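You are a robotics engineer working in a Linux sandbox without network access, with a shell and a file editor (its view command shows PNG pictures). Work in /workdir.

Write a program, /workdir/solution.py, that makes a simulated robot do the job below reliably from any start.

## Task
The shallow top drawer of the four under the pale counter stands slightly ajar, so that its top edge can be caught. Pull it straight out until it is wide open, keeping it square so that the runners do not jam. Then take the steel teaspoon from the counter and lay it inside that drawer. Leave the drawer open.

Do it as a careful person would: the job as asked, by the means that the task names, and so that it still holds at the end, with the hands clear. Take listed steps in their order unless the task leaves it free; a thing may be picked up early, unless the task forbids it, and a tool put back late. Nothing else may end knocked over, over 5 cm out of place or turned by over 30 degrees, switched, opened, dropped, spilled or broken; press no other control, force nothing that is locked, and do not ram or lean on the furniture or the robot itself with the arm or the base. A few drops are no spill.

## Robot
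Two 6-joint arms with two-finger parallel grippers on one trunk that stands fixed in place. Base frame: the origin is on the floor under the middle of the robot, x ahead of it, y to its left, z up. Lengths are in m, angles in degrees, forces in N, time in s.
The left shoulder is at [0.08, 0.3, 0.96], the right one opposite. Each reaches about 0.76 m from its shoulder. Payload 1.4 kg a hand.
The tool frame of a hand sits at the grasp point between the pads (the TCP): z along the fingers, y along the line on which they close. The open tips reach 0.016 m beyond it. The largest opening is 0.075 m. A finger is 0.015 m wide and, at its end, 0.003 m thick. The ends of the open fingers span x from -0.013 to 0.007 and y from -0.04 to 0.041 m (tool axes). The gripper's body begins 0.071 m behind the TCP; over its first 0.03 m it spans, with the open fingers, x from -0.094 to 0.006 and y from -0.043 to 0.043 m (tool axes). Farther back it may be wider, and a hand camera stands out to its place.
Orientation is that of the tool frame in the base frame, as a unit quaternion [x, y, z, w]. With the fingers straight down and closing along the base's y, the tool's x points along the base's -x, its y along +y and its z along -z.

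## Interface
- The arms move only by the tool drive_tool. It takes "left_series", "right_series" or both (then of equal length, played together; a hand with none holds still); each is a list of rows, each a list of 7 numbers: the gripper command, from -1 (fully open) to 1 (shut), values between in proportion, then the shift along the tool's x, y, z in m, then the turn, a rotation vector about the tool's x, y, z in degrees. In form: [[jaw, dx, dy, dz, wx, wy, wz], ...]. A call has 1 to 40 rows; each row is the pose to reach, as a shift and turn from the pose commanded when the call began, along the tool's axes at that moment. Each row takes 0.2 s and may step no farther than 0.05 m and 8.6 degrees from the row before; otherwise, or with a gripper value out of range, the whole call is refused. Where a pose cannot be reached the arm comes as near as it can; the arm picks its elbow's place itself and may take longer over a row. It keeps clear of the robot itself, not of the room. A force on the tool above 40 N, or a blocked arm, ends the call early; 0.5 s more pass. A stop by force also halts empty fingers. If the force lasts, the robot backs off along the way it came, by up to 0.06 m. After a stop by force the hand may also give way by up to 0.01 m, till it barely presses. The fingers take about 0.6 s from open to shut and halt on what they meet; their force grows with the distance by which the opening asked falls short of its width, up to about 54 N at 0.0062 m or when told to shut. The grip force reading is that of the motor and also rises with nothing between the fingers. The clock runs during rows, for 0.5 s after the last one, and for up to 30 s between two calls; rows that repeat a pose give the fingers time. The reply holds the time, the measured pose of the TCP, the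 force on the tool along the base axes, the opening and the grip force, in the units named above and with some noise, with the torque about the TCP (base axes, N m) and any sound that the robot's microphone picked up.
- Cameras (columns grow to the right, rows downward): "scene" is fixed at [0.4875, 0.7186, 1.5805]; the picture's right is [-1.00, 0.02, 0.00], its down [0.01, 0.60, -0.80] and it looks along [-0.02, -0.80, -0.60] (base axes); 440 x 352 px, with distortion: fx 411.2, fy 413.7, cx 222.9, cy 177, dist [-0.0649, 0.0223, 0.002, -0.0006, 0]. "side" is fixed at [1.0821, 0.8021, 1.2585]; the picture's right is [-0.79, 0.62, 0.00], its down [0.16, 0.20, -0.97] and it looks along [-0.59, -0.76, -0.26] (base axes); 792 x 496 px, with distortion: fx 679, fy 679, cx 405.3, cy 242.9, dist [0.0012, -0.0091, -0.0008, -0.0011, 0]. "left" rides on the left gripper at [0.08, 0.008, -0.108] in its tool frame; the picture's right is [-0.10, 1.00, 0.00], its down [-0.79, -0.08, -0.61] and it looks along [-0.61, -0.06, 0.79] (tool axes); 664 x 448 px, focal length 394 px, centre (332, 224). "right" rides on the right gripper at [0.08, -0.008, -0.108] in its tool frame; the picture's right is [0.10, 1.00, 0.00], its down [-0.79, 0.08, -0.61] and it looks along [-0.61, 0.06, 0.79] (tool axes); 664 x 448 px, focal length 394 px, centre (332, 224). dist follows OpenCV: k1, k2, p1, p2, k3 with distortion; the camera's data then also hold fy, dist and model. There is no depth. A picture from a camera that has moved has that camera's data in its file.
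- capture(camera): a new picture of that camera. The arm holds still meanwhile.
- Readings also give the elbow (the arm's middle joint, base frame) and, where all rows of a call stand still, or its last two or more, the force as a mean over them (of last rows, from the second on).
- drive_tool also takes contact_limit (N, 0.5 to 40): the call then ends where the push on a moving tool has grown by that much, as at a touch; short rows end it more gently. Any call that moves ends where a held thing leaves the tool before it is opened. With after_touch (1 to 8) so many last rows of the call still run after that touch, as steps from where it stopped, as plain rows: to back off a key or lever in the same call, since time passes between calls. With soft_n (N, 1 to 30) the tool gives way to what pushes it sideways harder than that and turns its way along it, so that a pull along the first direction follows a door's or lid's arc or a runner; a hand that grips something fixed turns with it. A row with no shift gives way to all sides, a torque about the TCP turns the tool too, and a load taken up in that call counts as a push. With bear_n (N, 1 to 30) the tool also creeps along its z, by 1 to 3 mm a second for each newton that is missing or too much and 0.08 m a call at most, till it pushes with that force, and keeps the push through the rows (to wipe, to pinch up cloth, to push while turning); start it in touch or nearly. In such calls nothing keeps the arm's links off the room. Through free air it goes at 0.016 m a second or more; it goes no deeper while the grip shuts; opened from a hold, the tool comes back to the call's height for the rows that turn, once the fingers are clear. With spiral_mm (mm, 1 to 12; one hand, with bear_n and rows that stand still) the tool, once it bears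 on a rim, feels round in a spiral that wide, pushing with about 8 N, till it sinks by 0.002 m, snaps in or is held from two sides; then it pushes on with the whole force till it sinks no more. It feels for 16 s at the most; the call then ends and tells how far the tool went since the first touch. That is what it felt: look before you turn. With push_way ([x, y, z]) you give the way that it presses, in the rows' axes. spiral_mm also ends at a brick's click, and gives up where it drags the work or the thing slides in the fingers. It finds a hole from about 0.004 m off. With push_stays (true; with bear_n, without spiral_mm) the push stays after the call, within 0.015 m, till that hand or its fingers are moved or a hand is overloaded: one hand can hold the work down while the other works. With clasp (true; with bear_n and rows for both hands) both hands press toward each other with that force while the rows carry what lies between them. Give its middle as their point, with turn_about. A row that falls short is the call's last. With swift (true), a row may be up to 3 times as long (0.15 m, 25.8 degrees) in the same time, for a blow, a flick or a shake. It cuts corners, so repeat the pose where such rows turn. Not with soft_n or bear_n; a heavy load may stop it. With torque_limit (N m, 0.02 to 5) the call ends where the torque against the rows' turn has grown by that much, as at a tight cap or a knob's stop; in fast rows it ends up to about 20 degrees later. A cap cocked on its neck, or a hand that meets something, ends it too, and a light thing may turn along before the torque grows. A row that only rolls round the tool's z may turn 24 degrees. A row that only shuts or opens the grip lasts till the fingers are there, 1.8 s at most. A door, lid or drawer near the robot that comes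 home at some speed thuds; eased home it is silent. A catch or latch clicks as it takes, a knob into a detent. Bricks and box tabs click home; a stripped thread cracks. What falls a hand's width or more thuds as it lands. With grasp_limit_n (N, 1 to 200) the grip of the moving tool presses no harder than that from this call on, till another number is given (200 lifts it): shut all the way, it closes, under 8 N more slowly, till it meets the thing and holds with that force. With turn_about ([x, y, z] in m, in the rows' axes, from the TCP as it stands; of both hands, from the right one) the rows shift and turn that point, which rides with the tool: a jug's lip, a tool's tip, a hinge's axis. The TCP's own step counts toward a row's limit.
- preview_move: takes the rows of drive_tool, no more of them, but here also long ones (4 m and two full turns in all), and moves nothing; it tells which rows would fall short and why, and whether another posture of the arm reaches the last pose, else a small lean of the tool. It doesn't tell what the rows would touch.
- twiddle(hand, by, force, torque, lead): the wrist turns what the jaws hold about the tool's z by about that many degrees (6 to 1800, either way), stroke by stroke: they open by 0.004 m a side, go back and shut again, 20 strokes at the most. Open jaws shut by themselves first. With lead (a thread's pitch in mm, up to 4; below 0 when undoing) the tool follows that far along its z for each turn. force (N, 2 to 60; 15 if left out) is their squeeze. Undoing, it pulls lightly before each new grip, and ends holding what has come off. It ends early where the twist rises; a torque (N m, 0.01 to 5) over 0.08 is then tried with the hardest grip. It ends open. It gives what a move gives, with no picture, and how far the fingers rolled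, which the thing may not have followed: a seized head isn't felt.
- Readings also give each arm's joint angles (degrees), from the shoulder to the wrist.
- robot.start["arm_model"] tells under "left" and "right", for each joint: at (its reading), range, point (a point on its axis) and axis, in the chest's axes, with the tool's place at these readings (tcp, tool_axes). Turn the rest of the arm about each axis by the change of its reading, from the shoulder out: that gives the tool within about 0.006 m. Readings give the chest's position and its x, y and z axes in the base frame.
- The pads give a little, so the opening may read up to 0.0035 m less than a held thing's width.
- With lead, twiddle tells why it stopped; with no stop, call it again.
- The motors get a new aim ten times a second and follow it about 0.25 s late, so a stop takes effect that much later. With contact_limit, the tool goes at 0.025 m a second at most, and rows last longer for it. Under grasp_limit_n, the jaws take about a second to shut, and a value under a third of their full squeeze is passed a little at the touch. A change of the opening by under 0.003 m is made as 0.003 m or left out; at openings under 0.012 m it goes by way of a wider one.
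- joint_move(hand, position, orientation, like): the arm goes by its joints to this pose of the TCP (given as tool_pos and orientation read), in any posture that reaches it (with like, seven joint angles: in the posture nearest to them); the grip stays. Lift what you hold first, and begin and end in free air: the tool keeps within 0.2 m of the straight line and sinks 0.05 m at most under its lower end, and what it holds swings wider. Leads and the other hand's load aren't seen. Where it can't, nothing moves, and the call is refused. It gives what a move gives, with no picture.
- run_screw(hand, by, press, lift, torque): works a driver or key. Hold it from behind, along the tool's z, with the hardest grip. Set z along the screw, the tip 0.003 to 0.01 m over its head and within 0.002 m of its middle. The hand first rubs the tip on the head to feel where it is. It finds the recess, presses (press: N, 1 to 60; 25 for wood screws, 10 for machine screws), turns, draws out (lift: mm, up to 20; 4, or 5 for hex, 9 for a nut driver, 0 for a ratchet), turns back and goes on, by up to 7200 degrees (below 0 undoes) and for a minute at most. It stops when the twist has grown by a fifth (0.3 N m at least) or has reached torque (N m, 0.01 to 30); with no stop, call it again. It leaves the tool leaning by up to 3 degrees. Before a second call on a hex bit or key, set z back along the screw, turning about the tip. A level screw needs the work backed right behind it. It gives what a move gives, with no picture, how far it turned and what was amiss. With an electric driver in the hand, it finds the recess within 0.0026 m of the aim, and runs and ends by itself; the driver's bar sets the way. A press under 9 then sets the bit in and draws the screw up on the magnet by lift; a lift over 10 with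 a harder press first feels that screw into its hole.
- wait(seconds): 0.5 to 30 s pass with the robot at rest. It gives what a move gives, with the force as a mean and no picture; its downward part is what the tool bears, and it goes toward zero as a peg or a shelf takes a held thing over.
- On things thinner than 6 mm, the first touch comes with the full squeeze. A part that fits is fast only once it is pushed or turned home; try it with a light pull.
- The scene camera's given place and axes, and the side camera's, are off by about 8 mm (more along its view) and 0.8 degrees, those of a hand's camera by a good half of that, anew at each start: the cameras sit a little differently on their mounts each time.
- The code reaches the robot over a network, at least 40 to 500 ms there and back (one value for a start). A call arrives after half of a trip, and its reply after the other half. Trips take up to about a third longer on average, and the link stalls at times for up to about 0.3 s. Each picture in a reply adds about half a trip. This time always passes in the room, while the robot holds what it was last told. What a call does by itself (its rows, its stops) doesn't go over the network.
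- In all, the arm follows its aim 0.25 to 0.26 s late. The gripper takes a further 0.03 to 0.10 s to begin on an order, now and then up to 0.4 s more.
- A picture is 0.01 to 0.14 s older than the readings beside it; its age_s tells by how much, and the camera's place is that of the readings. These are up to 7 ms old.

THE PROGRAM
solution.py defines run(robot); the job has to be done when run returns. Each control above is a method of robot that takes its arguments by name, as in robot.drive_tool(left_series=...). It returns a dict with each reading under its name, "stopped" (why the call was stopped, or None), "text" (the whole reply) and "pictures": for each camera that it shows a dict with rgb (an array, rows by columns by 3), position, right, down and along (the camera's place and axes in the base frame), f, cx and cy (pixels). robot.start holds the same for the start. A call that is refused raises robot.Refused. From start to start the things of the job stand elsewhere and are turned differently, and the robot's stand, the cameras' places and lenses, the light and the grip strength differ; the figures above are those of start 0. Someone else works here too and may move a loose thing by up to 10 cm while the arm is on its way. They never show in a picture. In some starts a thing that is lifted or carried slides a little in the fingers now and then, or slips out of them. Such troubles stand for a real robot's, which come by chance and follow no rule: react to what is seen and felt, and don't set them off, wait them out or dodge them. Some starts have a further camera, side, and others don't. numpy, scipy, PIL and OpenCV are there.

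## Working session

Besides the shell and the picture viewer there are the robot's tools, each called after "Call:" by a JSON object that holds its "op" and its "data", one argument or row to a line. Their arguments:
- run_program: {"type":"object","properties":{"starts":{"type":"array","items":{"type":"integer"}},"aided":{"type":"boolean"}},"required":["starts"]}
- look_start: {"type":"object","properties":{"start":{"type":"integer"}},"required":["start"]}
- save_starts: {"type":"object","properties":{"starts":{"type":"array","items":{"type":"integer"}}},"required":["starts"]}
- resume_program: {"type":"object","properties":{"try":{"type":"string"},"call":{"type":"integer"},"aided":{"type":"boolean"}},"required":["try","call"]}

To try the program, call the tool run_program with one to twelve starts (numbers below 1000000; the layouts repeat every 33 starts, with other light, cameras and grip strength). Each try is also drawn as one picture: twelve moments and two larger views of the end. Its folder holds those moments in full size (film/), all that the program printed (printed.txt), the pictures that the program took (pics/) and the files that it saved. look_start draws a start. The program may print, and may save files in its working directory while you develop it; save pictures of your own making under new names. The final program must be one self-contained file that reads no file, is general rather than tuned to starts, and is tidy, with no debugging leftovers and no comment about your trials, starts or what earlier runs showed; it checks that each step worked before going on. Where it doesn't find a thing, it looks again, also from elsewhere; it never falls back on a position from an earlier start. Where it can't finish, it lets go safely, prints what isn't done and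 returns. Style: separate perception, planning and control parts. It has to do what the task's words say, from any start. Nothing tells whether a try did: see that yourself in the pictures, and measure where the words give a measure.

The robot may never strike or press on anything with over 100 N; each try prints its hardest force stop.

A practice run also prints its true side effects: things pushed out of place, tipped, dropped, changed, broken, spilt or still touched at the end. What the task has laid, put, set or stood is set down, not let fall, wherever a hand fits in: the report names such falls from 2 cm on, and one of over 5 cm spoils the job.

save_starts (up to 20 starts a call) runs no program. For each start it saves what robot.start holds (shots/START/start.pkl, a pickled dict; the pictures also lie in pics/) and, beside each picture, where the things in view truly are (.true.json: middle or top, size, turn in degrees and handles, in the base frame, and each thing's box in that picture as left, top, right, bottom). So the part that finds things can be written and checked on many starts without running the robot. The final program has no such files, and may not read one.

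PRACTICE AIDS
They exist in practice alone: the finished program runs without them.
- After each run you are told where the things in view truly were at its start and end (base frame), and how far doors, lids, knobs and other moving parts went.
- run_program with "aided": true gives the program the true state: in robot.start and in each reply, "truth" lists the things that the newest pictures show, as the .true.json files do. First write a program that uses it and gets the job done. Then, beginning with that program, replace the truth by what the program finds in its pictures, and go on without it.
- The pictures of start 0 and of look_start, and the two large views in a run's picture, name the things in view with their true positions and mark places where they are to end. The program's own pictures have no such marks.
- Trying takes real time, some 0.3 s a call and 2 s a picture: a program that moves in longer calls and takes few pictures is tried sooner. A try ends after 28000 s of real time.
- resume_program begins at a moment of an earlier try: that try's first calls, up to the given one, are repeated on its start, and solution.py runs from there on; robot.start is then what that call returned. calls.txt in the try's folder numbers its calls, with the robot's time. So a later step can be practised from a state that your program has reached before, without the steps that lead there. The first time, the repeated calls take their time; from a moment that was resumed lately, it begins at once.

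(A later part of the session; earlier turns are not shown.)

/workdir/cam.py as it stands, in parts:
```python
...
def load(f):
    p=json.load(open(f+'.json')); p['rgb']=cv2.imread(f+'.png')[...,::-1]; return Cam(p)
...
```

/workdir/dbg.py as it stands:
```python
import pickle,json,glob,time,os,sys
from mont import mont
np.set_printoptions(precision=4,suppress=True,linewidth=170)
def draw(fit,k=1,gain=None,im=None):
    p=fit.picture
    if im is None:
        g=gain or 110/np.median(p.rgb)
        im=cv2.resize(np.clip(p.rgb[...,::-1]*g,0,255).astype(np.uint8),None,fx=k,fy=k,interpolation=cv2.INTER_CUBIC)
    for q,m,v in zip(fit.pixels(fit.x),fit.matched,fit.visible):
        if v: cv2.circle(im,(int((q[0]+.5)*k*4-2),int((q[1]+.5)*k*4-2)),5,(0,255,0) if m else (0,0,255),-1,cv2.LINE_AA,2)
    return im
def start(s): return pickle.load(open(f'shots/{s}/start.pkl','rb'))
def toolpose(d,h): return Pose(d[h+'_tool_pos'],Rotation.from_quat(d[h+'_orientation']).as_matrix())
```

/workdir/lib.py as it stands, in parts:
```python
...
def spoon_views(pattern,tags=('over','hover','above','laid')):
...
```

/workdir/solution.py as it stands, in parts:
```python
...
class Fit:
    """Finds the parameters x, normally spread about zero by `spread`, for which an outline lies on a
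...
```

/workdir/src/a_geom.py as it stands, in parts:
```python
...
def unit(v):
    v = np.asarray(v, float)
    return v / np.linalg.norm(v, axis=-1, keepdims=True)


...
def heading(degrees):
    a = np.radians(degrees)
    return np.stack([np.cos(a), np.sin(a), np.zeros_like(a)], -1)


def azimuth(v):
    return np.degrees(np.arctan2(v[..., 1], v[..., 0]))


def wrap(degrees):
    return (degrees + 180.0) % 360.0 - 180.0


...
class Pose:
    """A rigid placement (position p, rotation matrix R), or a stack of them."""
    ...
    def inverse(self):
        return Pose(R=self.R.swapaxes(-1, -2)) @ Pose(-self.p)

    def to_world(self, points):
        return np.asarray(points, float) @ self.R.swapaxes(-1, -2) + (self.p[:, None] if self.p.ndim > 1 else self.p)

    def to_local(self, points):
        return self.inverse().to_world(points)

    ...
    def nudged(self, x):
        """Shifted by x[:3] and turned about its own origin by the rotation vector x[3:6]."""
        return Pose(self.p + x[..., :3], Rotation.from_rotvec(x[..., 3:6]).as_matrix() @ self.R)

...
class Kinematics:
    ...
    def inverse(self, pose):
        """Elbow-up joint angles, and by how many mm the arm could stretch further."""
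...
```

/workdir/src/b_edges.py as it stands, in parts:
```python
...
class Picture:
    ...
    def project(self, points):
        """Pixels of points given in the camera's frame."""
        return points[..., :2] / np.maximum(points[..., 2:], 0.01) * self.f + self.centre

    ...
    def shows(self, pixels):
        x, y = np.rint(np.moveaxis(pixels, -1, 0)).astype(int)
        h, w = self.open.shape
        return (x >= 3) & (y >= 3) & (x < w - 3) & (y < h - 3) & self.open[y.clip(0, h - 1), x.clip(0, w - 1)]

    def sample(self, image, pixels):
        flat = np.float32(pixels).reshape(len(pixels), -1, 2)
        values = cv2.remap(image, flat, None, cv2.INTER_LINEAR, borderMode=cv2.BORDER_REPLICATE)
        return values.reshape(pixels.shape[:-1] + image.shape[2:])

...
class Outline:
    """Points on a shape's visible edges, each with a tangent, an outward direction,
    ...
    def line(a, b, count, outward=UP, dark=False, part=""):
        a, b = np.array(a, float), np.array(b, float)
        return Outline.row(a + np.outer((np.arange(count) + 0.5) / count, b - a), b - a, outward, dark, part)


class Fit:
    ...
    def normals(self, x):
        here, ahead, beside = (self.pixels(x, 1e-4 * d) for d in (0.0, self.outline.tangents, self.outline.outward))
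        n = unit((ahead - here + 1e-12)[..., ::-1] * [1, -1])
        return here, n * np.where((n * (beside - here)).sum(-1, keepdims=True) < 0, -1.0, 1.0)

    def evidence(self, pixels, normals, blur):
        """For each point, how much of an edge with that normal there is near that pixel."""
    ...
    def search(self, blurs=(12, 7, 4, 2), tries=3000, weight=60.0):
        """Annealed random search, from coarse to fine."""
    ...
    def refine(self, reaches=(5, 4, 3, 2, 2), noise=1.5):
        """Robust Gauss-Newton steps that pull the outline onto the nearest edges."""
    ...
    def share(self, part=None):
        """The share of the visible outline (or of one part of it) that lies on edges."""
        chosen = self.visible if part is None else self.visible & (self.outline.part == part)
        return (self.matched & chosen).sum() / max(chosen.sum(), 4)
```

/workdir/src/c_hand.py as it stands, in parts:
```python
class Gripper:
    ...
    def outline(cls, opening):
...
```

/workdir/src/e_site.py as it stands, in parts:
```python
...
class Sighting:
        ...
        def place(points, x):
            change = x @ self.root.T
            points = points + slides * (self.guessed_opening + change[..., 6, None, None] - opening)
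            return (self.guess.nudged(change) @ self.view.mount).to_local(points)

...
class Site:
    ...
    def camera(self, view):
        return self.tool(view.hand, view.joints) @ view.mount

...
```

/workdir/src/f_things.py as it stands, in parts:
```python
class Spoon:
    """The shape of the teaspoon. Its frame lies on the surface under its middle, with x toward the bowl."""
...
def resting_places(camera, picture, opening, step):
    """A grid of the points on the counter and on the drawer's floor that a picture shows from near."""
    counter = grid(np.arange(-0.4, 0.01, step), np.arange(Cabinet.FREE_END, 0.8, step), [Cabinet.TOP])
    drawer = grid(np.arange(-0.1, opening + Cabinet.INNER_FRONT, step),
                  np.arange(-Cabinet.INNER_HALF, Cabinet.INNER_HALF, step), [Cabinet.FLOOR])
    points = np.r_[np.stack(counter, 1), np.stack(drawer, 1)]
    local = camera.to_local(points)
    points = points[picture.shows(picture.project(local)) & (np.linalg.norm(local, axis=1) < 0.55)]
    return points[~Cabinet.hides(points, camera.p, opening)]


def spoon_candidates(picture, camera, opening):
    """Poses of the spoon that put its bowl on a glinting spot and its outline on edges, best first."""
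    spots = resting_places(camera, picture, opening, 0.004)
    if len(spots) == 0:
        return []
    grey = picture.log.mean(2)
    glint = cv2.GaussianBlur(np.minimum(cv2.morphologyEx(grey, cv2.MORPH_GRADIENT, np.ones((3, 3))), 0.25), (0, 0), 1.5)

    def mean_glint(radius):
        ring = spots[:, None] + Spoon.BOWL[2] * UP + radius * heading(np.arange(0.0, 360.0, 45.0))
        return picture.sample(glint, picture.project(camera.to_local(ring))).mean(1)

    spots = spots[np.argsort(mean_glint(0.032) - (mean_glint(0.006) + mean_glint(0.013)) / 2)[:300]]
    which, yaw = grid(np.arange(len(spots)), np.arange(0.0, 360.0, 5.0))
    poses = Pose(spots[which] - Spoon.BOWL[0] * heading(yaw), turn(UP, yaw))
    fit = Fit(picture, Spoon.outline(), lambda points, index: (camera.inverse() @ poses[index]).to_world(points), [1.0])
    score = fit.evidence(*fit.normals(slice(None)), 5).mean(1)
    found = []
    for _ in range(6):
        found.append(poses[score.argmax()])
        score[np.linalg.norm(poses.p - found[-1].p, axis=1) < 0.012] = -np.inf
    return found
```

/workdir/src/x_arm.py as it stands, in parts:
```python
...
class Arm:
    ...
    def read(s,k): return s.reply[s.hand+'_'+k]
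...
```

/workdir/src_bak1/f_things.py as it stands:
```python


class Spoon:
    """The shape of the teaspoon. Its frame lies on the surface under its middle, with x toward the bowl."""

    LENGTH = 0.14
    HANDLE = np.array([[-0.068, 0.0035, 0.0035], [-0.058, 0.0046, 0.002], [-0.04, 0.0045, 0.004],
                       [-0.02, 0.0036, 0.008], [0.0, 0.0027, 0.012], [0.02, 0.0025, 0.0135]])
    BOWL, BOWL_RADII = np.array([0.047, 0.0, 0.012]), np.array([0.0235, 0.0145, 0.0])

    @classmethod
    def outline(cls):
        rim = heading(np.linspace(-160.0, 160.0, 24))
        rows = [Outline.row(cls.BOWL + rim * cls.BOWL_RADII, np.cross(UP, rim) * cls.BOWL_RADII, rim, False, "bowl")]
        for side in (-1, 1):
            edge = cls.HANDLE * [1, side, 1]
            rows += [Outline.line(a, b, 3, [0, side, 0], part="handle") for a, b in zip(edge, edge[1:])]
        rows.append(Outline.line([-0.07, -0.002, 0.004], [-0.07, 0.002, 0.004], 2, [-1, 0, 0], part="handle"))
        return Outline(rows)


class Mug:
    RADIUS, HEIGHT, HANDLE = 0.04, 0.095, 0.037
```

View /workdir/v/a.png

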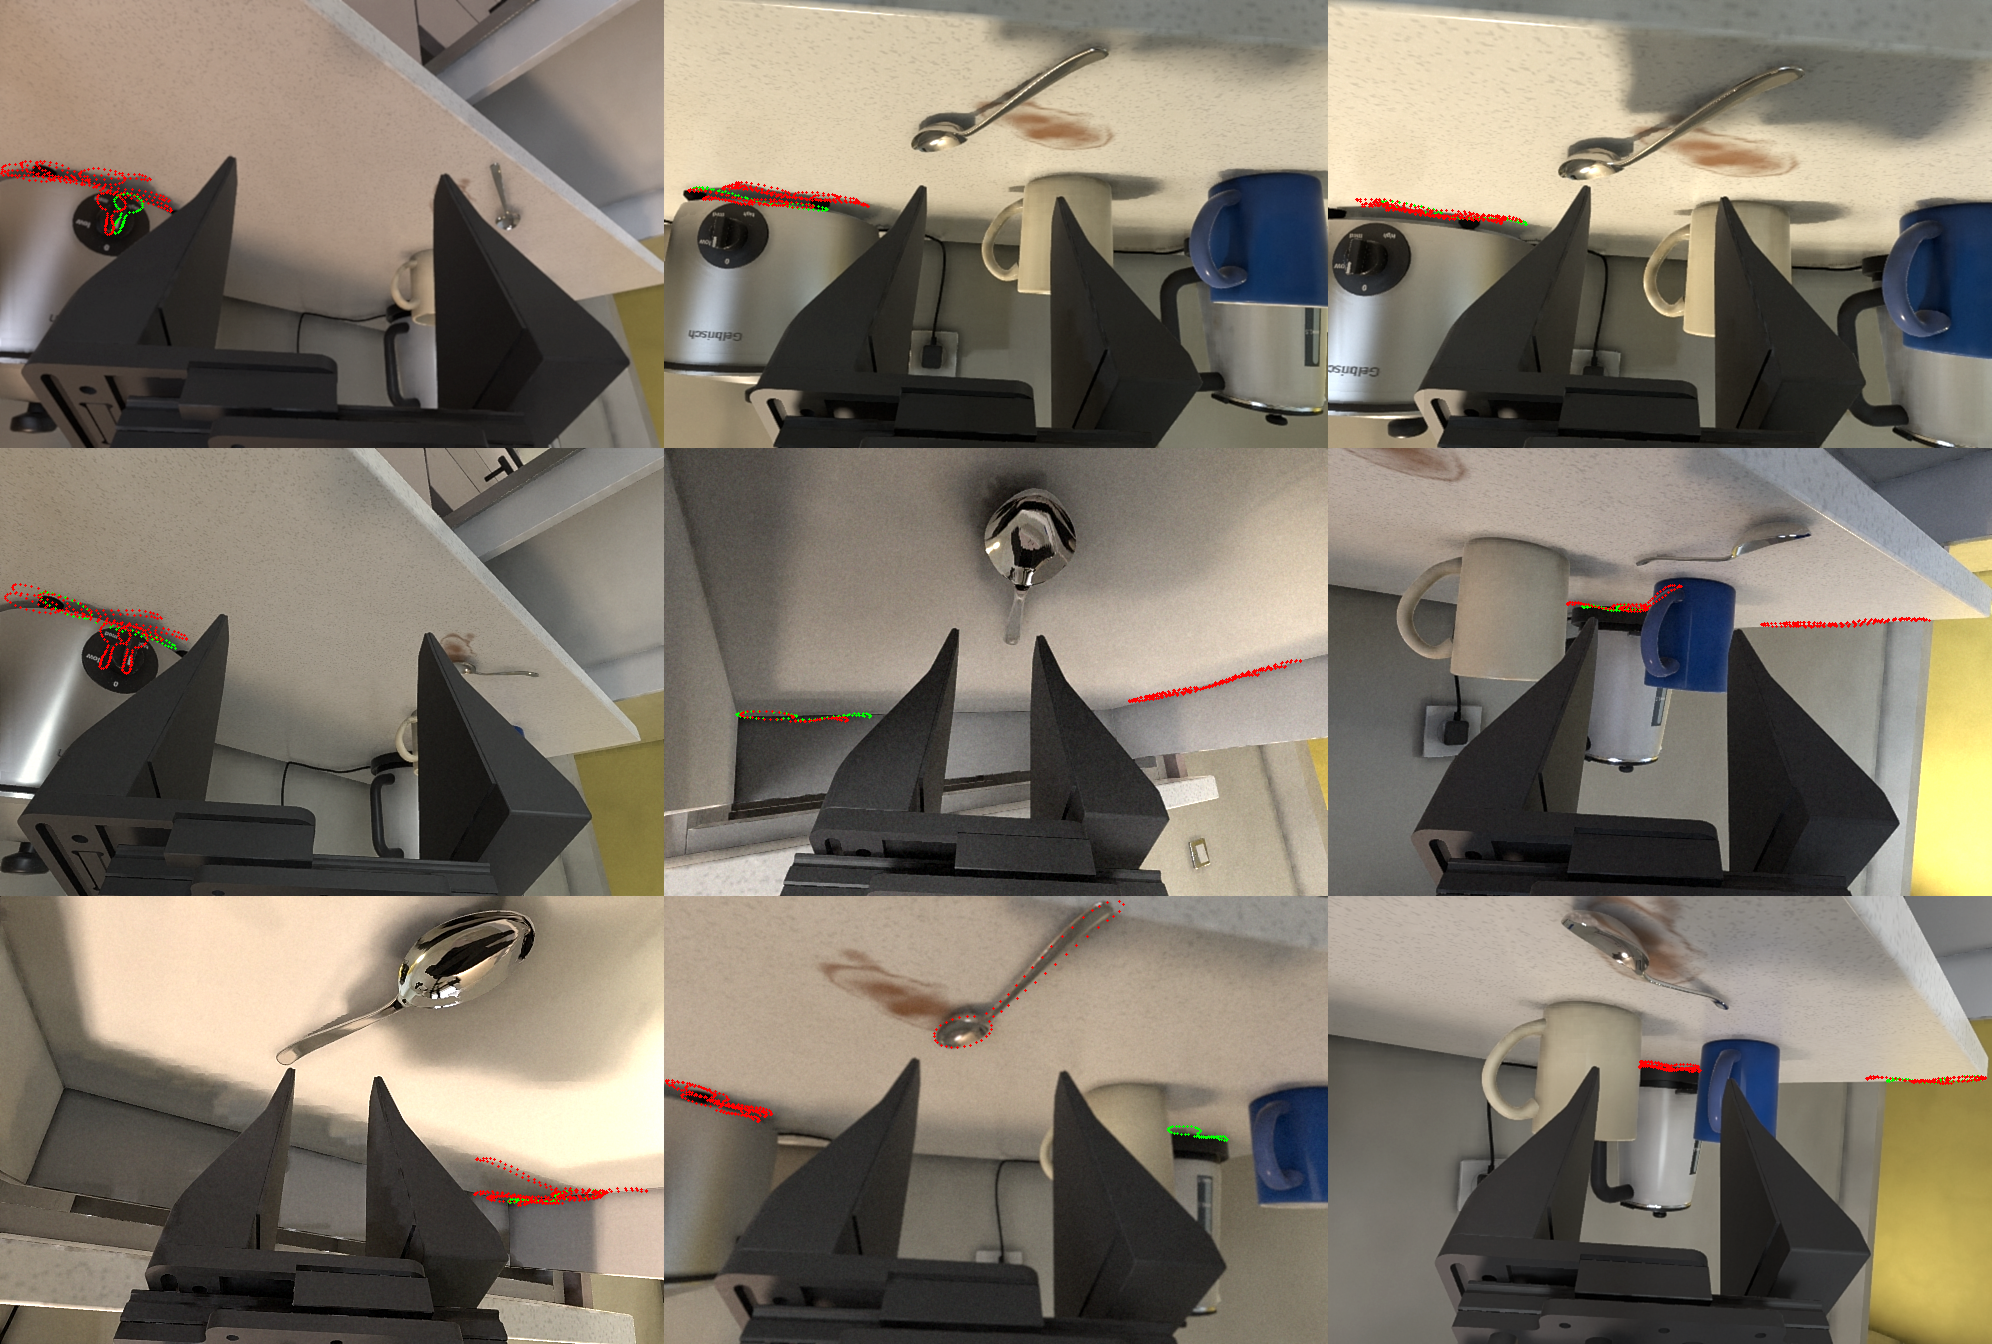

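```bash
cd /workdir; python - <<'E'
p='src/f_things.py';s=open(p).read()
s=s.replace('''    local = camera.to_local(points)
    points = points[picture.shows(picture.project(local)) & (np.linalg.norm(local, axis=1) < 0.55)]
''','''    sight = camera.p - points
    pixels_per_metre = picture.f * sight[:, 2] / (sight ** 2).sum(1)
    points = points[picture.shows(picture.project(camera.to_local(points))) & (pixels_per_metre > 400)]
''').replace("[:300]]","[:400]]").replace("range(6)","range(8)").replace("axis=1) < 0.012]","axis=1) < 0.025]")
open(p,'w').write(s)
E
time python t20.py 'runs/00[678]*'; cat > t22.py <<'E'
import pickle,numpy as np
np.set_printoptions(precision=2,suppress=True,linewidth=170)
R=pickle.load(open('R.pkl','rb'));F=R[:,6:15];lab=R[:,3]
print('vis shB shH eB eH eOut gIn gOut visB')
for l in (1,0): print(l,(lab==l).sum());print(np.percentile(F[lab==l],[0,5,25,50,75,95,99,100],axis=0))
ok=(lab>=0)&(F[:,0]>.6);X=np.c_[F[ok][:,1:8],np.ones(ok.sum())];y=lab[ok];sd=X.std(0);sd[-1]=100;Z=X/np.where(np.arange(8)<7,sd,1);w=np.zeros(8)
for _ in range(30):
    p=1/(1+np.exp(-Z@w));lam=np.r_[[.5]*7,0];w+=np.linalg.solve((Z.T*(p*(1-p)))@Z+np.diag(lam),Z.T@(y-p)-lam*w)
print(w,w/np.where(np.arange(8)<7,sd,1));s=Z@w
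print('pos',np.sort(s[y==1])[:12]);print('neg',np.sort(s[y==0])[::-1][:12])
for i in np.argsort(-s*(y==0)+1e3*(y==1))[:8]: print(R[ok][i][1:],s[i].round(1))
for i in np.argsort(s+1e3*(y==0))[:8]: print(R[ok][i][1:],s[i].round(1))
E
python t22.py
```

```text
7 9 over vis 0.8 rank None 0.3 0.3
7 11 hover vis 0.57 rank 6 0.3 0.2
0 8 over vis 0.77 rank None 0.3 0.2
0 18 laid vis 0.88 rank None 0.4 0.2
21 8 over vis 0.64 rank None 0.4 0.2
24 8 over vis 1.0 rank 1 0.4 0.2
30 8 over vis 0.75 rank None 0.5 0.3
30 12 above vis 0.71 rank 2 0.5 0.2
30 14 above vis 0.93 rank 1 0.4 0.3
39 8 over vis 0.77 rank None 0.4 0.2
39 11 hover vis 1.0 rank None 0.4 0.2
47 8 over vis 0.55 rank None 0.4 0.2
49 8 over vis 0.77 rank None 0.5 0.2
49 17 hover vis 1.0 rank 1 0.5 0.2
49 18 above vis 0.91 rank None 0.4 0.2
49 24 laid vis 1.0 rank 4 0.5 0.2
56 8 over vis 0.75 rank 2 0.4 0.2
56 12 above vis 0.91 rank 1 0.4 0.2
56 18 laid vis 0.73 rank 5 0.4 0.2
vis shB shH eB eH eOut gIn gOut visB
1 58
[[0.57 0.25 0.34 0.01 0.51 0.   0.09 0.02 0.25]
 [0.73 0.4  0.49 0.38 0.55 0.02 0.11 0.02 0.57]
 [0.97 0.51 0.63 0.56 0.62 0.07 0.14 0.04 1.  ]
 [1.   0.62 0.78 0.62 0.7  0.14 0.16 0.05 1.  ]
 [1.   0.75 0.88 0.67 0.75 0.24 0.18 0.06 1.  ]
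 [1.   0.88 0.97 0.78 0.83 0.31 0.21 0.07 1.  ]
 [1.   0.92 0.97 0.79 0.84 0.35 0.22 0.08 1.  ]
 [1.   0.92 0.97 0.8  0.84 0.41 0.22 0.08 1.  ]]
0 603
[[ 0.16  0.    0.   -0.09 -0.03 -0.06  0.01  0.02  0.29]
 [ 0.61  0.04  0.24 -0.05  0.19  0.    0.02  0.03  0.42]
 [ 0.83  0.21  0.41  0.08  0.39  0.09  0.05  0.05  0.9 ]
 [ 1.    0.33  0.5   0.24  0.53  0.17  0.1   0.07  1.  ]
 [ 1.    0.5   0.62  0.39  0.64  0.28  0.13  0.09  1.  ]
 [ 1.    0.62  0.78  0.56  0.76  0.48  0.18  0.12  1.  ]
 [ 1.    0.75  0.91  0.64  0.79  0.57  0.21  0.15  1.  ]
 [ 1.    0.92  1.    0.7   0.87  0.64  0.23  0.17  1.  ]]
[  1.21   0.49   1.9    1.47  -0.64   1.01  -3.23 -10.58] [   6.23    2.74    9.05    8.61   -4.46   19.09 -116.08  -10.58]
pos [-5.39 -5.33 -1.76 -0.5  -0.15  0.14  0.34  0.49  0.76  0.78  0.85  0.99]
neg [ 0.2  -0.01 -0.51 -0.64 -0.78 -1.11 -1.23 -1.32 -1.43 -1.47 -1.57 -1.58]
[ 39.     8.     0.     0.49 120.22   0.66   0.58   0.62   0.68   0.77   0.34   0.21   0.08   1.    -0.27   0.51   0.91 120.22] 0.2
[ 49.    17.     0.     0.14  25.93   0.82   0.5    0.69   0.48   0.74   0.3    0.09   0.05   0.58   0.1    0.23   0.77 -12.07] -0.0
[47.   10.    0.    0.19 51.62  1.    0.67  0.91  0.33  0.68  0.06  0.2   0.08  1.   -0.24  0.04  0.91 50.62] -0.5
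[47.   12.    0.    0.16 25.55  0.73  0.3   0.74  0.36  0.64  0.04  0.15  0.05  0.42 -0.22  0.07  0.91 24.55] -0.6
[  49.     24.      0.      0.17  149.27    0.68    0.54    0.79    0.54    0.87    0.44    0.12    0.07    1.      0.15    0.23    0.77 -165.27] -0.8
[ 0.    9.    0.    0.22 93.22  1.    0.42  0.78  0.31  0.56 -0.02  0.12  0.05  1.   -0.26  0.15  0.91 45.78] -1.1
[  49.     24.      0.      0.17  148.06    1.      0.67    0.66    0.54    0.75    0.48    0.12    0.07    1.      0.1     0.23    0.77 -164.06] -1.2
[ 49.     8.     0.     0.43  31.06   0.68   0.42   0.36   0.68   0.69   0.31   0.2    0.08   1.    -0.27   0.52   0.91 124.94] -1.3
[  56.     18.      1.      0.01    2.65    0.79    0.25    0.34    0.01    0.51    0.03    0.09    0.03    0.5     0.12    0.16    0.77 -174.35] -5.4
[64.   13.    1.    0.01  7.61  1.    0.42  0.56  0.34  0.72  0.26  0.12  0.08  1.   -0.08  0.18  0.91 70.39] -5.3
[64.   12.    1.    0.01  2.23  1.    0.46  0.59  0.43  0.6   0.26  0.15  0.06  1.   -0.08  0.18  0.91 75.77] -1.8
[64.   10.    1.    0.    0.88  1.    0.46  0.53  0.52  0.77  0.24  0.12  0.06  1.   -0.04  0.22  0.91 79.88] -0.5
[ 49.    10.     1.     0.01   0.12   1.     0.46   0.81   0.63   0.62   0.25   0.17   0.07   1.    -0.05   0.15   0.91 155.88] -0.1
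[ 49.    24.     1.     0.01   3.71   0.93   0.4    0.44   0.39   0.53   0.05   0.09   0.02   0.83   0.14   0.06   0.77 -19.71] 0.1
[  56.      9.      1.      0.      0.84    0.86    0.58    0.79    0.59    0.69    0.31    0.16    0.07    1.     -0.05    0.2     0.91 -174.16] 0.3
[   7.      4.      1.      0.01    3.02    0.68    0.67    0.5     0.16    0.69    0.11    0.22    0.05    0.25   -0.05    0.16    0.91 -117.02] 0.5
real	0m56.093s
user	0m47.782s
sys	0m4.919s
```

```bash
cd /workdir; cat > t20.py <<'E'
exec(open('lib.py').read())
V=spoon_views(sys.argv[1],('over','hover','above','laid','cal'));R=[]
def feats(p,cam,sp,ref):
    f=Fit(p,Spoon.outline(),lambda P,xs:(cam.inverse()@sp@Pose().nudged(xs)).to_world(P),[.004,.004,.002,.05,.02,.04]).search((5,3,2),400).refine((3,2,2))
    here,n=f.normals(f.x);e=f.evidence(here,n,3);bowl=f.outline.part=='bowl';vis=f.visible;O=f.outline
    m=lambda a,k:a[k].sum()/max(k.sum(),4)
    def at(P):
        px=p.project(f.place(P,f.x));return p.sample(p.log,px[None])[0],p.shows(px),px
    rim=heading(np.arange(0,360,15.));ins=Spoon.BOWL+np.concatenate([rim*Spoon.BOWL_RADII*k for k in(.3,.55,.8)])
    I,ok,pin=at(ins);g=I[ok].mean(1) if ok.sum()>8 else np.zeros(9)
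    con=np.percentile(g,92)-np.percentile(g,8)
    ring=O.points*[1,1,.5]+unit(O.outward)*.018;Q,okr,pr=at(ring)
    if okr.sum()<8: okr[:]=True
    dev=(Q-ref);grey=dev.mean(1);chroma=np.abs(dev-grey[:,None]).mean(1)
    med=np.median(Q[okr],0);spread=np.median(np.abs(Q[okr]-med).mean(1))
    sm=cv2.GaussianBlur(p.log.mean(2),(0,0),1.2);gl=np.minimum(cv2.morphologyEx(sm,cv2.MORPH_GRADIENT,np.ones((3,3))),.15)
    go=m(p.sample(gl,pr[None])[0],okr);gi=m(p.sample(gl,pin[None])[0],ok)
    # ridge along handle
    t=np.linspace(-.064,.018,14);w,z=(np.interp(t,Spoon.HANDLE[:,0],Spoon.HANDLE[:,k]) for k in(1,2))
    prof=[at(np.c_[t,a*w+b,z]) for a,b in((-1,-.004),(-.8,0),(-.4,0),(0,0),(.4,0),(.8,0),(1,.004))];okh=prof[0][1]&prof[-1][1];Pf=np.array([a[0] for a in prof])
    ridge=np.minimum(np.abs(Pf[1:-1]-Pf[0]).mean(2),np.abs(Pf[1:-1]-Pf[-1]).mean(2)).max(0);step=np.abs(Pf[0]-Pf[-1]).mean(1)
    bch=(I[ok].mean(0)-med) if ok.sum()>8 else np.zeros(3)
    return sp@Pose().nudged(f.x),[vis.mean(),f.share('bowl'),f.share('handle'),m(e,bowl&vis),m(e,~bowl&vis),min(con,.8),np.median(grey[okr]).clip(max=0),np.median(chroma[okr]),spread,go,gi,m(np.minimum(ridge,.2),okh),m(np.minimum(step,.3),okh),bch[2]-bch[0],vis[bowl].mean()],f
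for k,d in enumerate(V):
    p,cam,sp=d['view'].picture,d['cam'],d['spoon'];t0=time.time()
    cs=spoon_candidates(p,cam,d['opening']);t1=time.time();rank=None
    pl=resting_places(cam,p,d['opening'],.02)
    if not len(pl): continue
    ref=np.median(p.sample(p.log,p.project(cam.to_local(pl))[None])[0],0)
    for j,c in enumerate(cs):
        q,F,f=feats(p,cam,c,ref);err=np.linalg.norm(q.p-sp.p);dy=abs(wrap(azimuth(q.R[:,0])-azimuth(sp.R[:,0])))
        lab=1 if err<.012 and dy<8 else 0 if err>.04 or dy>30 else -1
        if lab==1 and rank is None: rank=j
        R.append([k,d['s'],d['i'],lab,err,dy,*F,*q.p,azimuth(q.R[:,0])])
pickle.dump(np.array(R),open('R.pkl','wb'))
E
cat > t22.py <<'E'
import pickle,numpy as np,sys
np.set_printoptions(precision=2,suppress=True,linewidth=200)
R=pickle.load(open('R.pkl','rb'));F=R[:,6:21];lab=R[:,3]
N='vis shB shH eB eH con grey chroma spread go gi ridge step blue visB'.split();print(N)
ok=(lab>=0)&(F[:,0]>.7)&(F[:,-1]>.7)
for l in (1,0): print(l,(ok&(lab==l)).sum());print(np.percentile(F[ok&(lab==l)],[0,5,25,50,75,95,100],axis=0))
use=[N.index(n) for n in sys.argv[1].split()] if len(sys.argv)>1 else list(range(1,14));k=len(use)
X=np.c_[F[ok][:,use],np.ones(ok.sum())];y=lab[ok];sd=X.std(0);sd[-1]=1;Z=X/sd;w=np.zeros(k+1)
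for _ in range(40):
    p=1/(1+np.exp(-Z@w));lam=np.r_[[1.]*k,1e-6];w+=np.linalg.solve((Z.T*(p*(1-p)))@Z+np.diag(lam),Z.T@(y-p)-lam*w)
print({N[u]:(round(float(a),2),round(float(b),1)) for u,a,b in zip(use,w,w/sd)},w[-1]);s=Z@w
print('pos',np.sort(s[y==1])[:12]);print('neg',np.sort(s[y==0])[::-1][:12])
for i in np.argsort(-s*(y==0)+1e3*(y==1))[:5]: print(R[ok][i][1:-1],s[i].round(1))
for i in np.argsort(s+1e3*(y==0))[:5]: print(R[ok][i][1:-1],s[i].round(1))
E
python t20.py 'runs/00[678]*'; python t22.py
```

```text
['vis', 'shB', 'shH', 'eB', 'eH', 'con', 'grey', 'chroma', 'spread', 'go', 'gi', 'ridge', 'step', 'blue', 'visB']
1 51
[[ 0.71  0.33  0.44  0.34  0.51  0.39 -0.29  0.    0.01  0.01  0.08  0.1   0.02 -0.16  0.83]
 [ 0.84  0.42  0.52  0.44  0.56  0.42 -0.19  0.    0.02  0.01  0.09  0.14  0.05 -0.09  0.94]
 [ 1.    0.52  0.67  0.57  0.62  0.52 -0.08  0.    0.03  0.02  0.1   0.16  0.07 -0.04  1.  ]
 [ 1.    0.62  0.78  0.62  0.7   0.8  -0.01  0.01  0.05  0.03  0.11  0.18  0.13 -0.02  1.  ]
 [ 1.    0.73  0.88  0.66  0.75  0.8   0.    0.01  0.09  0.03  0.11  0.19  0.18  0.    1.  ]
 [ 1.    0.85  0.95  0.77  0.83  0.8   0.    0.02  0.14  0.04  0.12  0.2   0.25  0.03  1.  ]
 [ 1.    0.92  0.97  0.78  0.84  0.8   0.    0.02  0.21  0.05  0.13  0.2   0.3   0.05  1.  ]]
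0 454
[[ 0.71  0.    0.   -0.09 -0.01  0.02 -1.41  0.    0.01  0.01  0.01  0.01  0.01 -0.68  0.71]
 [ 0.83  0.08  0.25 -0.01  0.23  0.04 -0.74  0.01  0.02  0.02  0.01  0.06  0.09 -0.14  0.83]
 [ 1.    0.25  0.41  0.1   0.41  0.3  -0.3   0.01  0.05  0.03  0.05  0.11  0.15 -0.03  1.  ]
 [ 1.    0.33  0.53  0.26  0.53  0.47 -0.13  0.01  0.09  0.04  0.08  0.15  0.23  0.    1.  ]
 [ 1.    0.46  0.62  0.39  0.64  0.66 -0.02  0.03  0.18  0.05  0.11  0.18  0.28  0.04  1.  ]
 [ 1.    0.6   0.78  0.55  0.76  0.8   0.    0.07  0.35  0.08  0.13  0.2   0.3   0.12  1.  ]
 [ 1.    0.92  0.97  0.7   0.82  0.8   0.    0.37  0.62  0.11  0.15  0.2   0.3   0.79  1.  ]]
{'shB': (0.68, 3.7), 'shH': (0.98, 5.5), 'eB': (1.88, 9.3), 'eH': (1.6, 9.4), 'con': (1.07, 4.4), 'grey': (0.89, 3.4), 'chroma': (-0.41, -10.1), 'spread': (-0.18, -1.7), 'go': (-1.54, -81.1), 'gi': (0.13, 3.8), 'ridge': (0.06, 1.4), 'step': (-0.93, -12.2), 'blue': (-1.23, -12.3)} -14.3846019780535
pos [-1.13 -0.48  0.49  1.11  1.64  1.68  1.84  1.96  2.06  2.1   2.11  2.28]
neg [-1.43 -1.54 -1.56 -1.77 -1.94 -2.05 -2.06 -2.11 -2.13 -2.4  -2.54 -2.59]
[  0.    10.     0.     0.21 124.6    1.     0.58   0.56   0.35   0.49   0.7   -0.03   0.01   0.06   0.03   0.12   0.15   0.15  -0.06   1.    -0.26   0.19   0.91] -1.4
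[ 64.     8.     0.     0.48 114.68   0.95   0.38   0.48   0.63   0.57   0.8   -0.21   0.01   0.15   0.03   0.13   0.16   0.25   0.03   1.    -0.35   0.59   0.91] -1.5
[  0.     8.     0.     0.39 170.8    1.     0.5    0.53   0.44   0.76   0.8   -0.03   0.     0.05   0.04   0.13   0.19   0.27   0.03   1.    -0.3    0.54   0.91] -1.6
[24.    9.    0.    0.27 52.83  1.    0.46  0.84  0.16  0.54  0.36  0.    0.04  0.11  0.02  0.09  0.14  0.08 -0.08  1.   -0.27  0.28  0.91] -1.8
[24.   12.    0.    0.24 40.26  1.    0.46  0.75  0.28  0.63  0.75 -0.02  0.01  0.06  0.05  0.07  0.2   0.13 -0.01  1.   -0.25  0.3   0.91] -1.9
[64.   12.    1.    0.01  2.23  1.    0.46  0.59  0.43  0.6   0.41 -0.    0.01  0.05  0.03  0.1   0.14  0.17 -0.1   1.   -0.08  0.18  0.91] -1.1
[64.   13.    1.    0.01  7.61  1.    0.42  0.56  0.34  0.72  0.8   0.    0.02  0.12  0.05  0.09  0.14  0.2  -0.16  1.   -0.08  0.18  0.91] -0.5
[49.   24.    1.    0.01  3.71  0.93  0.4   0.44  0.39  0.53  0.8  -0.02  0.01  0.07  0.01  0.08  0.2   0.07 -0.02  0.83  0.14  0.06  0.77] 0.5
[21.   12.    1.    0.    2.35  1.    0.42  0.94  0.45  0.66  0.8  -0.14  0.02  0.11  0.04  0.11  0.15  0.19 -0.04  1.   -0.07  0.14  0.91] 1.1
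[49.   17.    1.    0.01  5.14  1.    0.62  0.56  0.5   0.55  0.8   0.    0.    0.03  0.02  0.11  0.14  0.12  0.01  1.    0.07  0.1   0.77] 1.6
```

```bash
cd /workdir; python - <<'E'
s=open('t20.py').read()
s=s.replace("    return sp@Pose()","""    secs=[np.arange(0,6),np.arange(6,12),np.arange(12,18),np.arange(18,24),np.arange(24,31),np.arange(31,39),np.arange(39,46),np.arange(46,54)]
    se=np.sort([e[k][vis[k]].mean() for k in secs if vis[k].sum()>2]+[1,1]);low=se[:2].mean()
    e2=f.evidence(here,n,1);sharp=m(e2,vis)
    cross=m(f.evidence(here,n[:,::-1]*[1,-1],3),vis&~bowl)
    # does the handle go on past its ends?
    ext=Outline([Outline.line([a,s*.004,z],[b,s*.004,z],4,[0,s,0]) for a,b,z in((-.078,-.095,.004),) for s in(-1,1)]);g=Fit(p,ext,f.place,f.spread);goes=g.evidence(*g.normals(f.x),5).mean()
    return sp@Pose()""").replace("vis[bowl].mean()],f","low,sharp,cross,goes,vis[bowl].mean()],f")
open('t20.py','w').write(s)
s=open('t22.py').read()
s=s.replace("6:21","6:25").replace("blue visB","blue low sharp cross goes visB").replace("range(1,14)","range(1,18)")
s=s.replace("for i in np.argsort(-s","if len(sys.argv)>1: sys.exit()\nfor i in np.argsort(-s").replace("for l in (1,0): print","for l in (1,0)*(len(sys.argv)<2): print")
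open('t22.py','w').write(s)
E
python t20.py 'runs/00[678]*'; python t22.py; for a in "low go con" "low go con eH eB" "sharp go con low" "sharp go con low goes" "sharp go con goes step grey"; do python t22.py "$a" | tail -3; done
```

```text
['vis', 'shB', 'shH', 'eB', 'eH', 'con', 'grey', 'chroma', 'spread', 'go', 'gi', 'ridge', 'step', 'blue', 'low', 'sharp', 'cross', 'goes', 'visB']
1 51
[[ 0.71  0.33  0.44  0.34  0.51  0.39 -0.29  0.    0.01  0.01  0.08  0.1   0.02 -0.16  0.09  0.36 -0.1  -0.14  0.83]
 [ 0.84  0.42  0.52  0.44  0.56  0.42 -0.19  0.    0.02  0.01  0.09  0.14  0.05 -0.09  0.22  0.44 -0.09 -0.12  0.94]
 [ 1.    0.52  0.67  0.57  0.62  0.52 -0.08  0.    0.03  0.02  0.1   0.16  0.07 -0.04  0.4   0.49 -0.05 -0.09  1.  ]
 [ 1.    0.62  0.78  0.62  0.7   0.8  -0.01  0.01  0.05  0.03  0.11  0.18  0.13 -0.02  0.49  0.56 -0.03 -0.05  1.  ]
 [ 1.    0.73  0.88  0.66  0.75  0.8   0.    0.01  0.09  0.03  0.11  0.19  0.18  0.    0.55  0.65  0.    0.    1.  ]
 [ 1.    0.85  0.95  0.77  0.83  0.8   0.    0.02  0.14  0.04  0.12  0.2   0.25  0.03  0.67  0.72  0.05  0.15  1.  ]
 [ 1.    0.92  0.97  0.78  0.84  0.8   0.    0.02  0.21  0.05  0.13  0.2   0.3   0.05  0.72  0.78  0.06  0.72  1.  ]]
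0 454
[[ 0.71  0.    0.   -0.09 -0.01  0.02 -1.41  0.    0.01  0.01  0.01  0.01  0.01 -0.68 -0.16  0.07 -0.11 -0.17  0.71]
 [ 0.83  0.08  0.25 -0.01  0.23  0.04 -0.74  0.01  0.02  0.02  0.01  0.06  0.09 -0.14 -0.09  0.16 -0.09 -0.08  0.83]
 [ 1.    0.25  0.41  0.1   0.41  0.3  -0.3   0.01  0.05  0.03  0.05  0.11  0.15 -0.03 -0.04  0.26 -0.06  0.    1.  ]
 [ 1.    0.33  0.53  0.26  0.53  0.47 -0.13  0.01  0.09  0.04  0.08  0.15  0.23  0.    0.04  0.34 -0.03  0.3   1.  ]
 [ 1.    0.46  0.62  0.39  0.64  0.66 -0.02  0.03  0.18  0.05  0.11  0.18  0.28  0.04  0.16  0.42  0.01  0.6   1.  ]
 [ 1.    0.6   0.78  0.55  0.76  0.8   0.    0.07  0.35  0.08  0.13  0.2   0.3   0.12  0.33  0.55  0.12  0.78  1.  ]
 [ 1.    0.92  0.97  0.7   0.82  0.8   0.    0.37  0.62  0.11  0.15  0.2   0.3   0.79  0.6   0.63  0.25  0.81  1.  ]]
{'shB': (0.43, 2.4), 'shH': (0.79, 4.5), 'eB': (0.97, 4.8), 'eH': (1.1, 6.5), 'con': (1.2, 4.9), 'grey': (0.84, 3.2), 'chroma': (-0.25, -6.2), 'spread': (-0.3, -2.9), 'go': (-1.65, -87.2), 'gi': (-0.04, -1.1), 'ridge': (0.04, 1.0), 'step': (-1.02, -13.4), 'blue': (-1.07, -10.7), 'low': (1.36, 7.5), 'sharp': (0.29, 2.2), 'cross': (0.01, 0.1), 'goes': (-0.35, -1.1)} -11.168897584492559
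pos [-0.51 -0.09  0.02  1.03  1.32  1.59  2.09  2.28  2.31  2.62  2.81  3.2 ]
neg [-1.63 -1.68 -1.85 -1.98 -2.05 -2.1  -2.12 -2.19 -2.45 -2.59 -2.59 -2.64]
[ 64.     8.     0.     0.48 114.68   0.95   0.38   0.48   0.63   0.57   0.8   -0.21   0.01   0.15   0.03   0.13   0.16   0.25   0.03   0.25   0.53  -0.04   0.     1.    -0.35   0.59   0.91] -1.6
[24.    9.    0.    0.27 64.84  1.    0.58  0.53  0.35  0.49  0.48  0.    0.01  0.06  0.05  0.08  0.15  0.23 -0.25  0.29  0.36 -0.04 -0.06  1.   -0.13  0.19  0.91] -1.7
[30.    8.    0.    0.32 77.37  0.91  0.46  0.44  0.6   0.62  0.8  -0.26  0.01  0.2   0.03  0.14  0.19  0.27  0.03  0.31  0.55 -0.06  0.    1.   -0.35  0.59  0.91] -1.9
[30.    8.    0.    0.24 26.83  1.    0.46  0.66  0.37  0.56  0.5  -0.11  0.01  0.05  0.03  0.1   0.17  0.09  0.    0.17  0.43 -0.06  0.07  1.   -0.26  0.37  0.91] -2.0
[24.   10.    0.    0.28 66.59  1.    0.42  0.66  0.35  0.56  0.52 -0.05  0.01  0.06  0.05  0.07  0.15  0.24 -0.22  0.31  0.37 -0.    0.05  1.   -0.13  0.18  0.91] -2.1
[64.   12.    1.    0.01  2.23  1.    0.46  0.59  0.43  0.6   0.41 -0.    0.01  0.05  0.03  0.1   0.14  0.17 -0.1   0.33  0.36 -0.01 -0.01  1.   -0.08  0.18  0.91] -0.5
[64.   13.    1.    0.01  7.61  1.    0.42  0.56  0.34  0.72  0.8   0.    0.02  0.12  0.05  0.09  0.14  0.2  -0.16  0.26  0.44 -0.06  0.01  1.   -0.08  0.18  0.91] -0.1
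[49.   24.    1.    0.01  3.71  0.93  0.4   0.44  0.39  0.53  0.8  -0.02  0.01  0.07  0.01  0.08  0.2   0.07 -0.02  0.09  0.38 -0.03  0.57  0.83  0.14  0.06  0.77] 0.0
[21.   12.    1.    0.    2.35  1.    0.42  0.94  0.45  0.66  0.8  -0.14  0.02  0.11  0.04  0.11  0.15  0.19 -0.04  0.29  0.44 -0.06  0.14  1.   -0.07  0.14  0.91] 1.0
[64.   19.    1.    0.01  2.99  1.    0.54  0.62  0.46  0.7   0.8   0.    0.    0.08  0.01  0.11  0.18  0.25 -0.03  0.15  0.51  0.04 -0.01  1.    0.13  0.14  0.77] 1.3
{'low': (2.94, 16.2), 'go': (-2.6, -137.2), 'con': (1.0, 4.1)} -3.6731143153451797
pos [-2.66 -1.15 -0.84 -0.21 -0.03  0.09  0.22  0.34  0.37  0.41  0.61  1.15]
neg [ 0.33  0.05 -0.72 -0.84 -0.97 -1.08 -1.39 -1.52 -1.68 -1.76 -1.91 -1.91]
{'low': (1.99, 11.0), 'go': (-2.56, -135.3), 'con': (0.82, 3.4), 'eH': (1.17, 6.9), 'eB': (0.99, 4.9)} -8.225985810782959
pos [-2.47 -1.43 -0.68 -0.31  0.27  0.5   0.62  1.05  1.05  1.2   1.31  1.41]
neg [ 0.79  0.63 -0.68 -0.81 -1.29 -1.63 -1.71 -1.94 -1.99 -2.08 -2.12 -2.21]
{'sharp': (0.69, 5.2), 'go': (-2.61, -137.8), 'con': (0.91, 3.7), 'low': (2.53, 14.0)} -5.18276480857358
pos [-2.75 -1.66 -0.98 -0.25 -0.19  0.14  0.34  0.6   0.63  0.78  0.92  1.63]
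neg [ 0.69  0.47 -0.72 -0.93 -0.96 -1.4  -1.53 -1.54 -1.75 -1.98 -1.99 -2.02]
{'sharp': (0.63, 4.7), 'go': (-2.58, -136.5), 'con': (0.78, 3.2), 'low': (2.38, 13.2), 'goes': (-0.56, -1.8)} -4.171969226462134
pos [-2.53 -1.23 -1.03 -0.93  0.02  0.35  0.47  0.64  0.87  0.88  1.18  1.27]
neg [ 0.82  0.64 -0.71 -0.76 -1.14 -1.29 -1.37 -1.67 -1.75 -1.76 -1.9  -1.98]
{'sharp': (2.44, 18.5), 'go': (-1.77, -93.6), 'con': (1.18, 4.8), 'goes': (-1.04, -3.4), 'step': (-1.31, -17.1), 'grey': (1.02, 3.9)} -5.825890084014862
pos [-3.09 -1.63 -1.57 -0.95 -0.63 -0.3  -0.29  0.78  0.88  0.91  0.95  1.15]
neg [ 0.24 -0.33 -0.36 -0.67 -0.78 -0.84 -0.92 -0.96 -1.3  -1.33 -1.34 -1.37]
```

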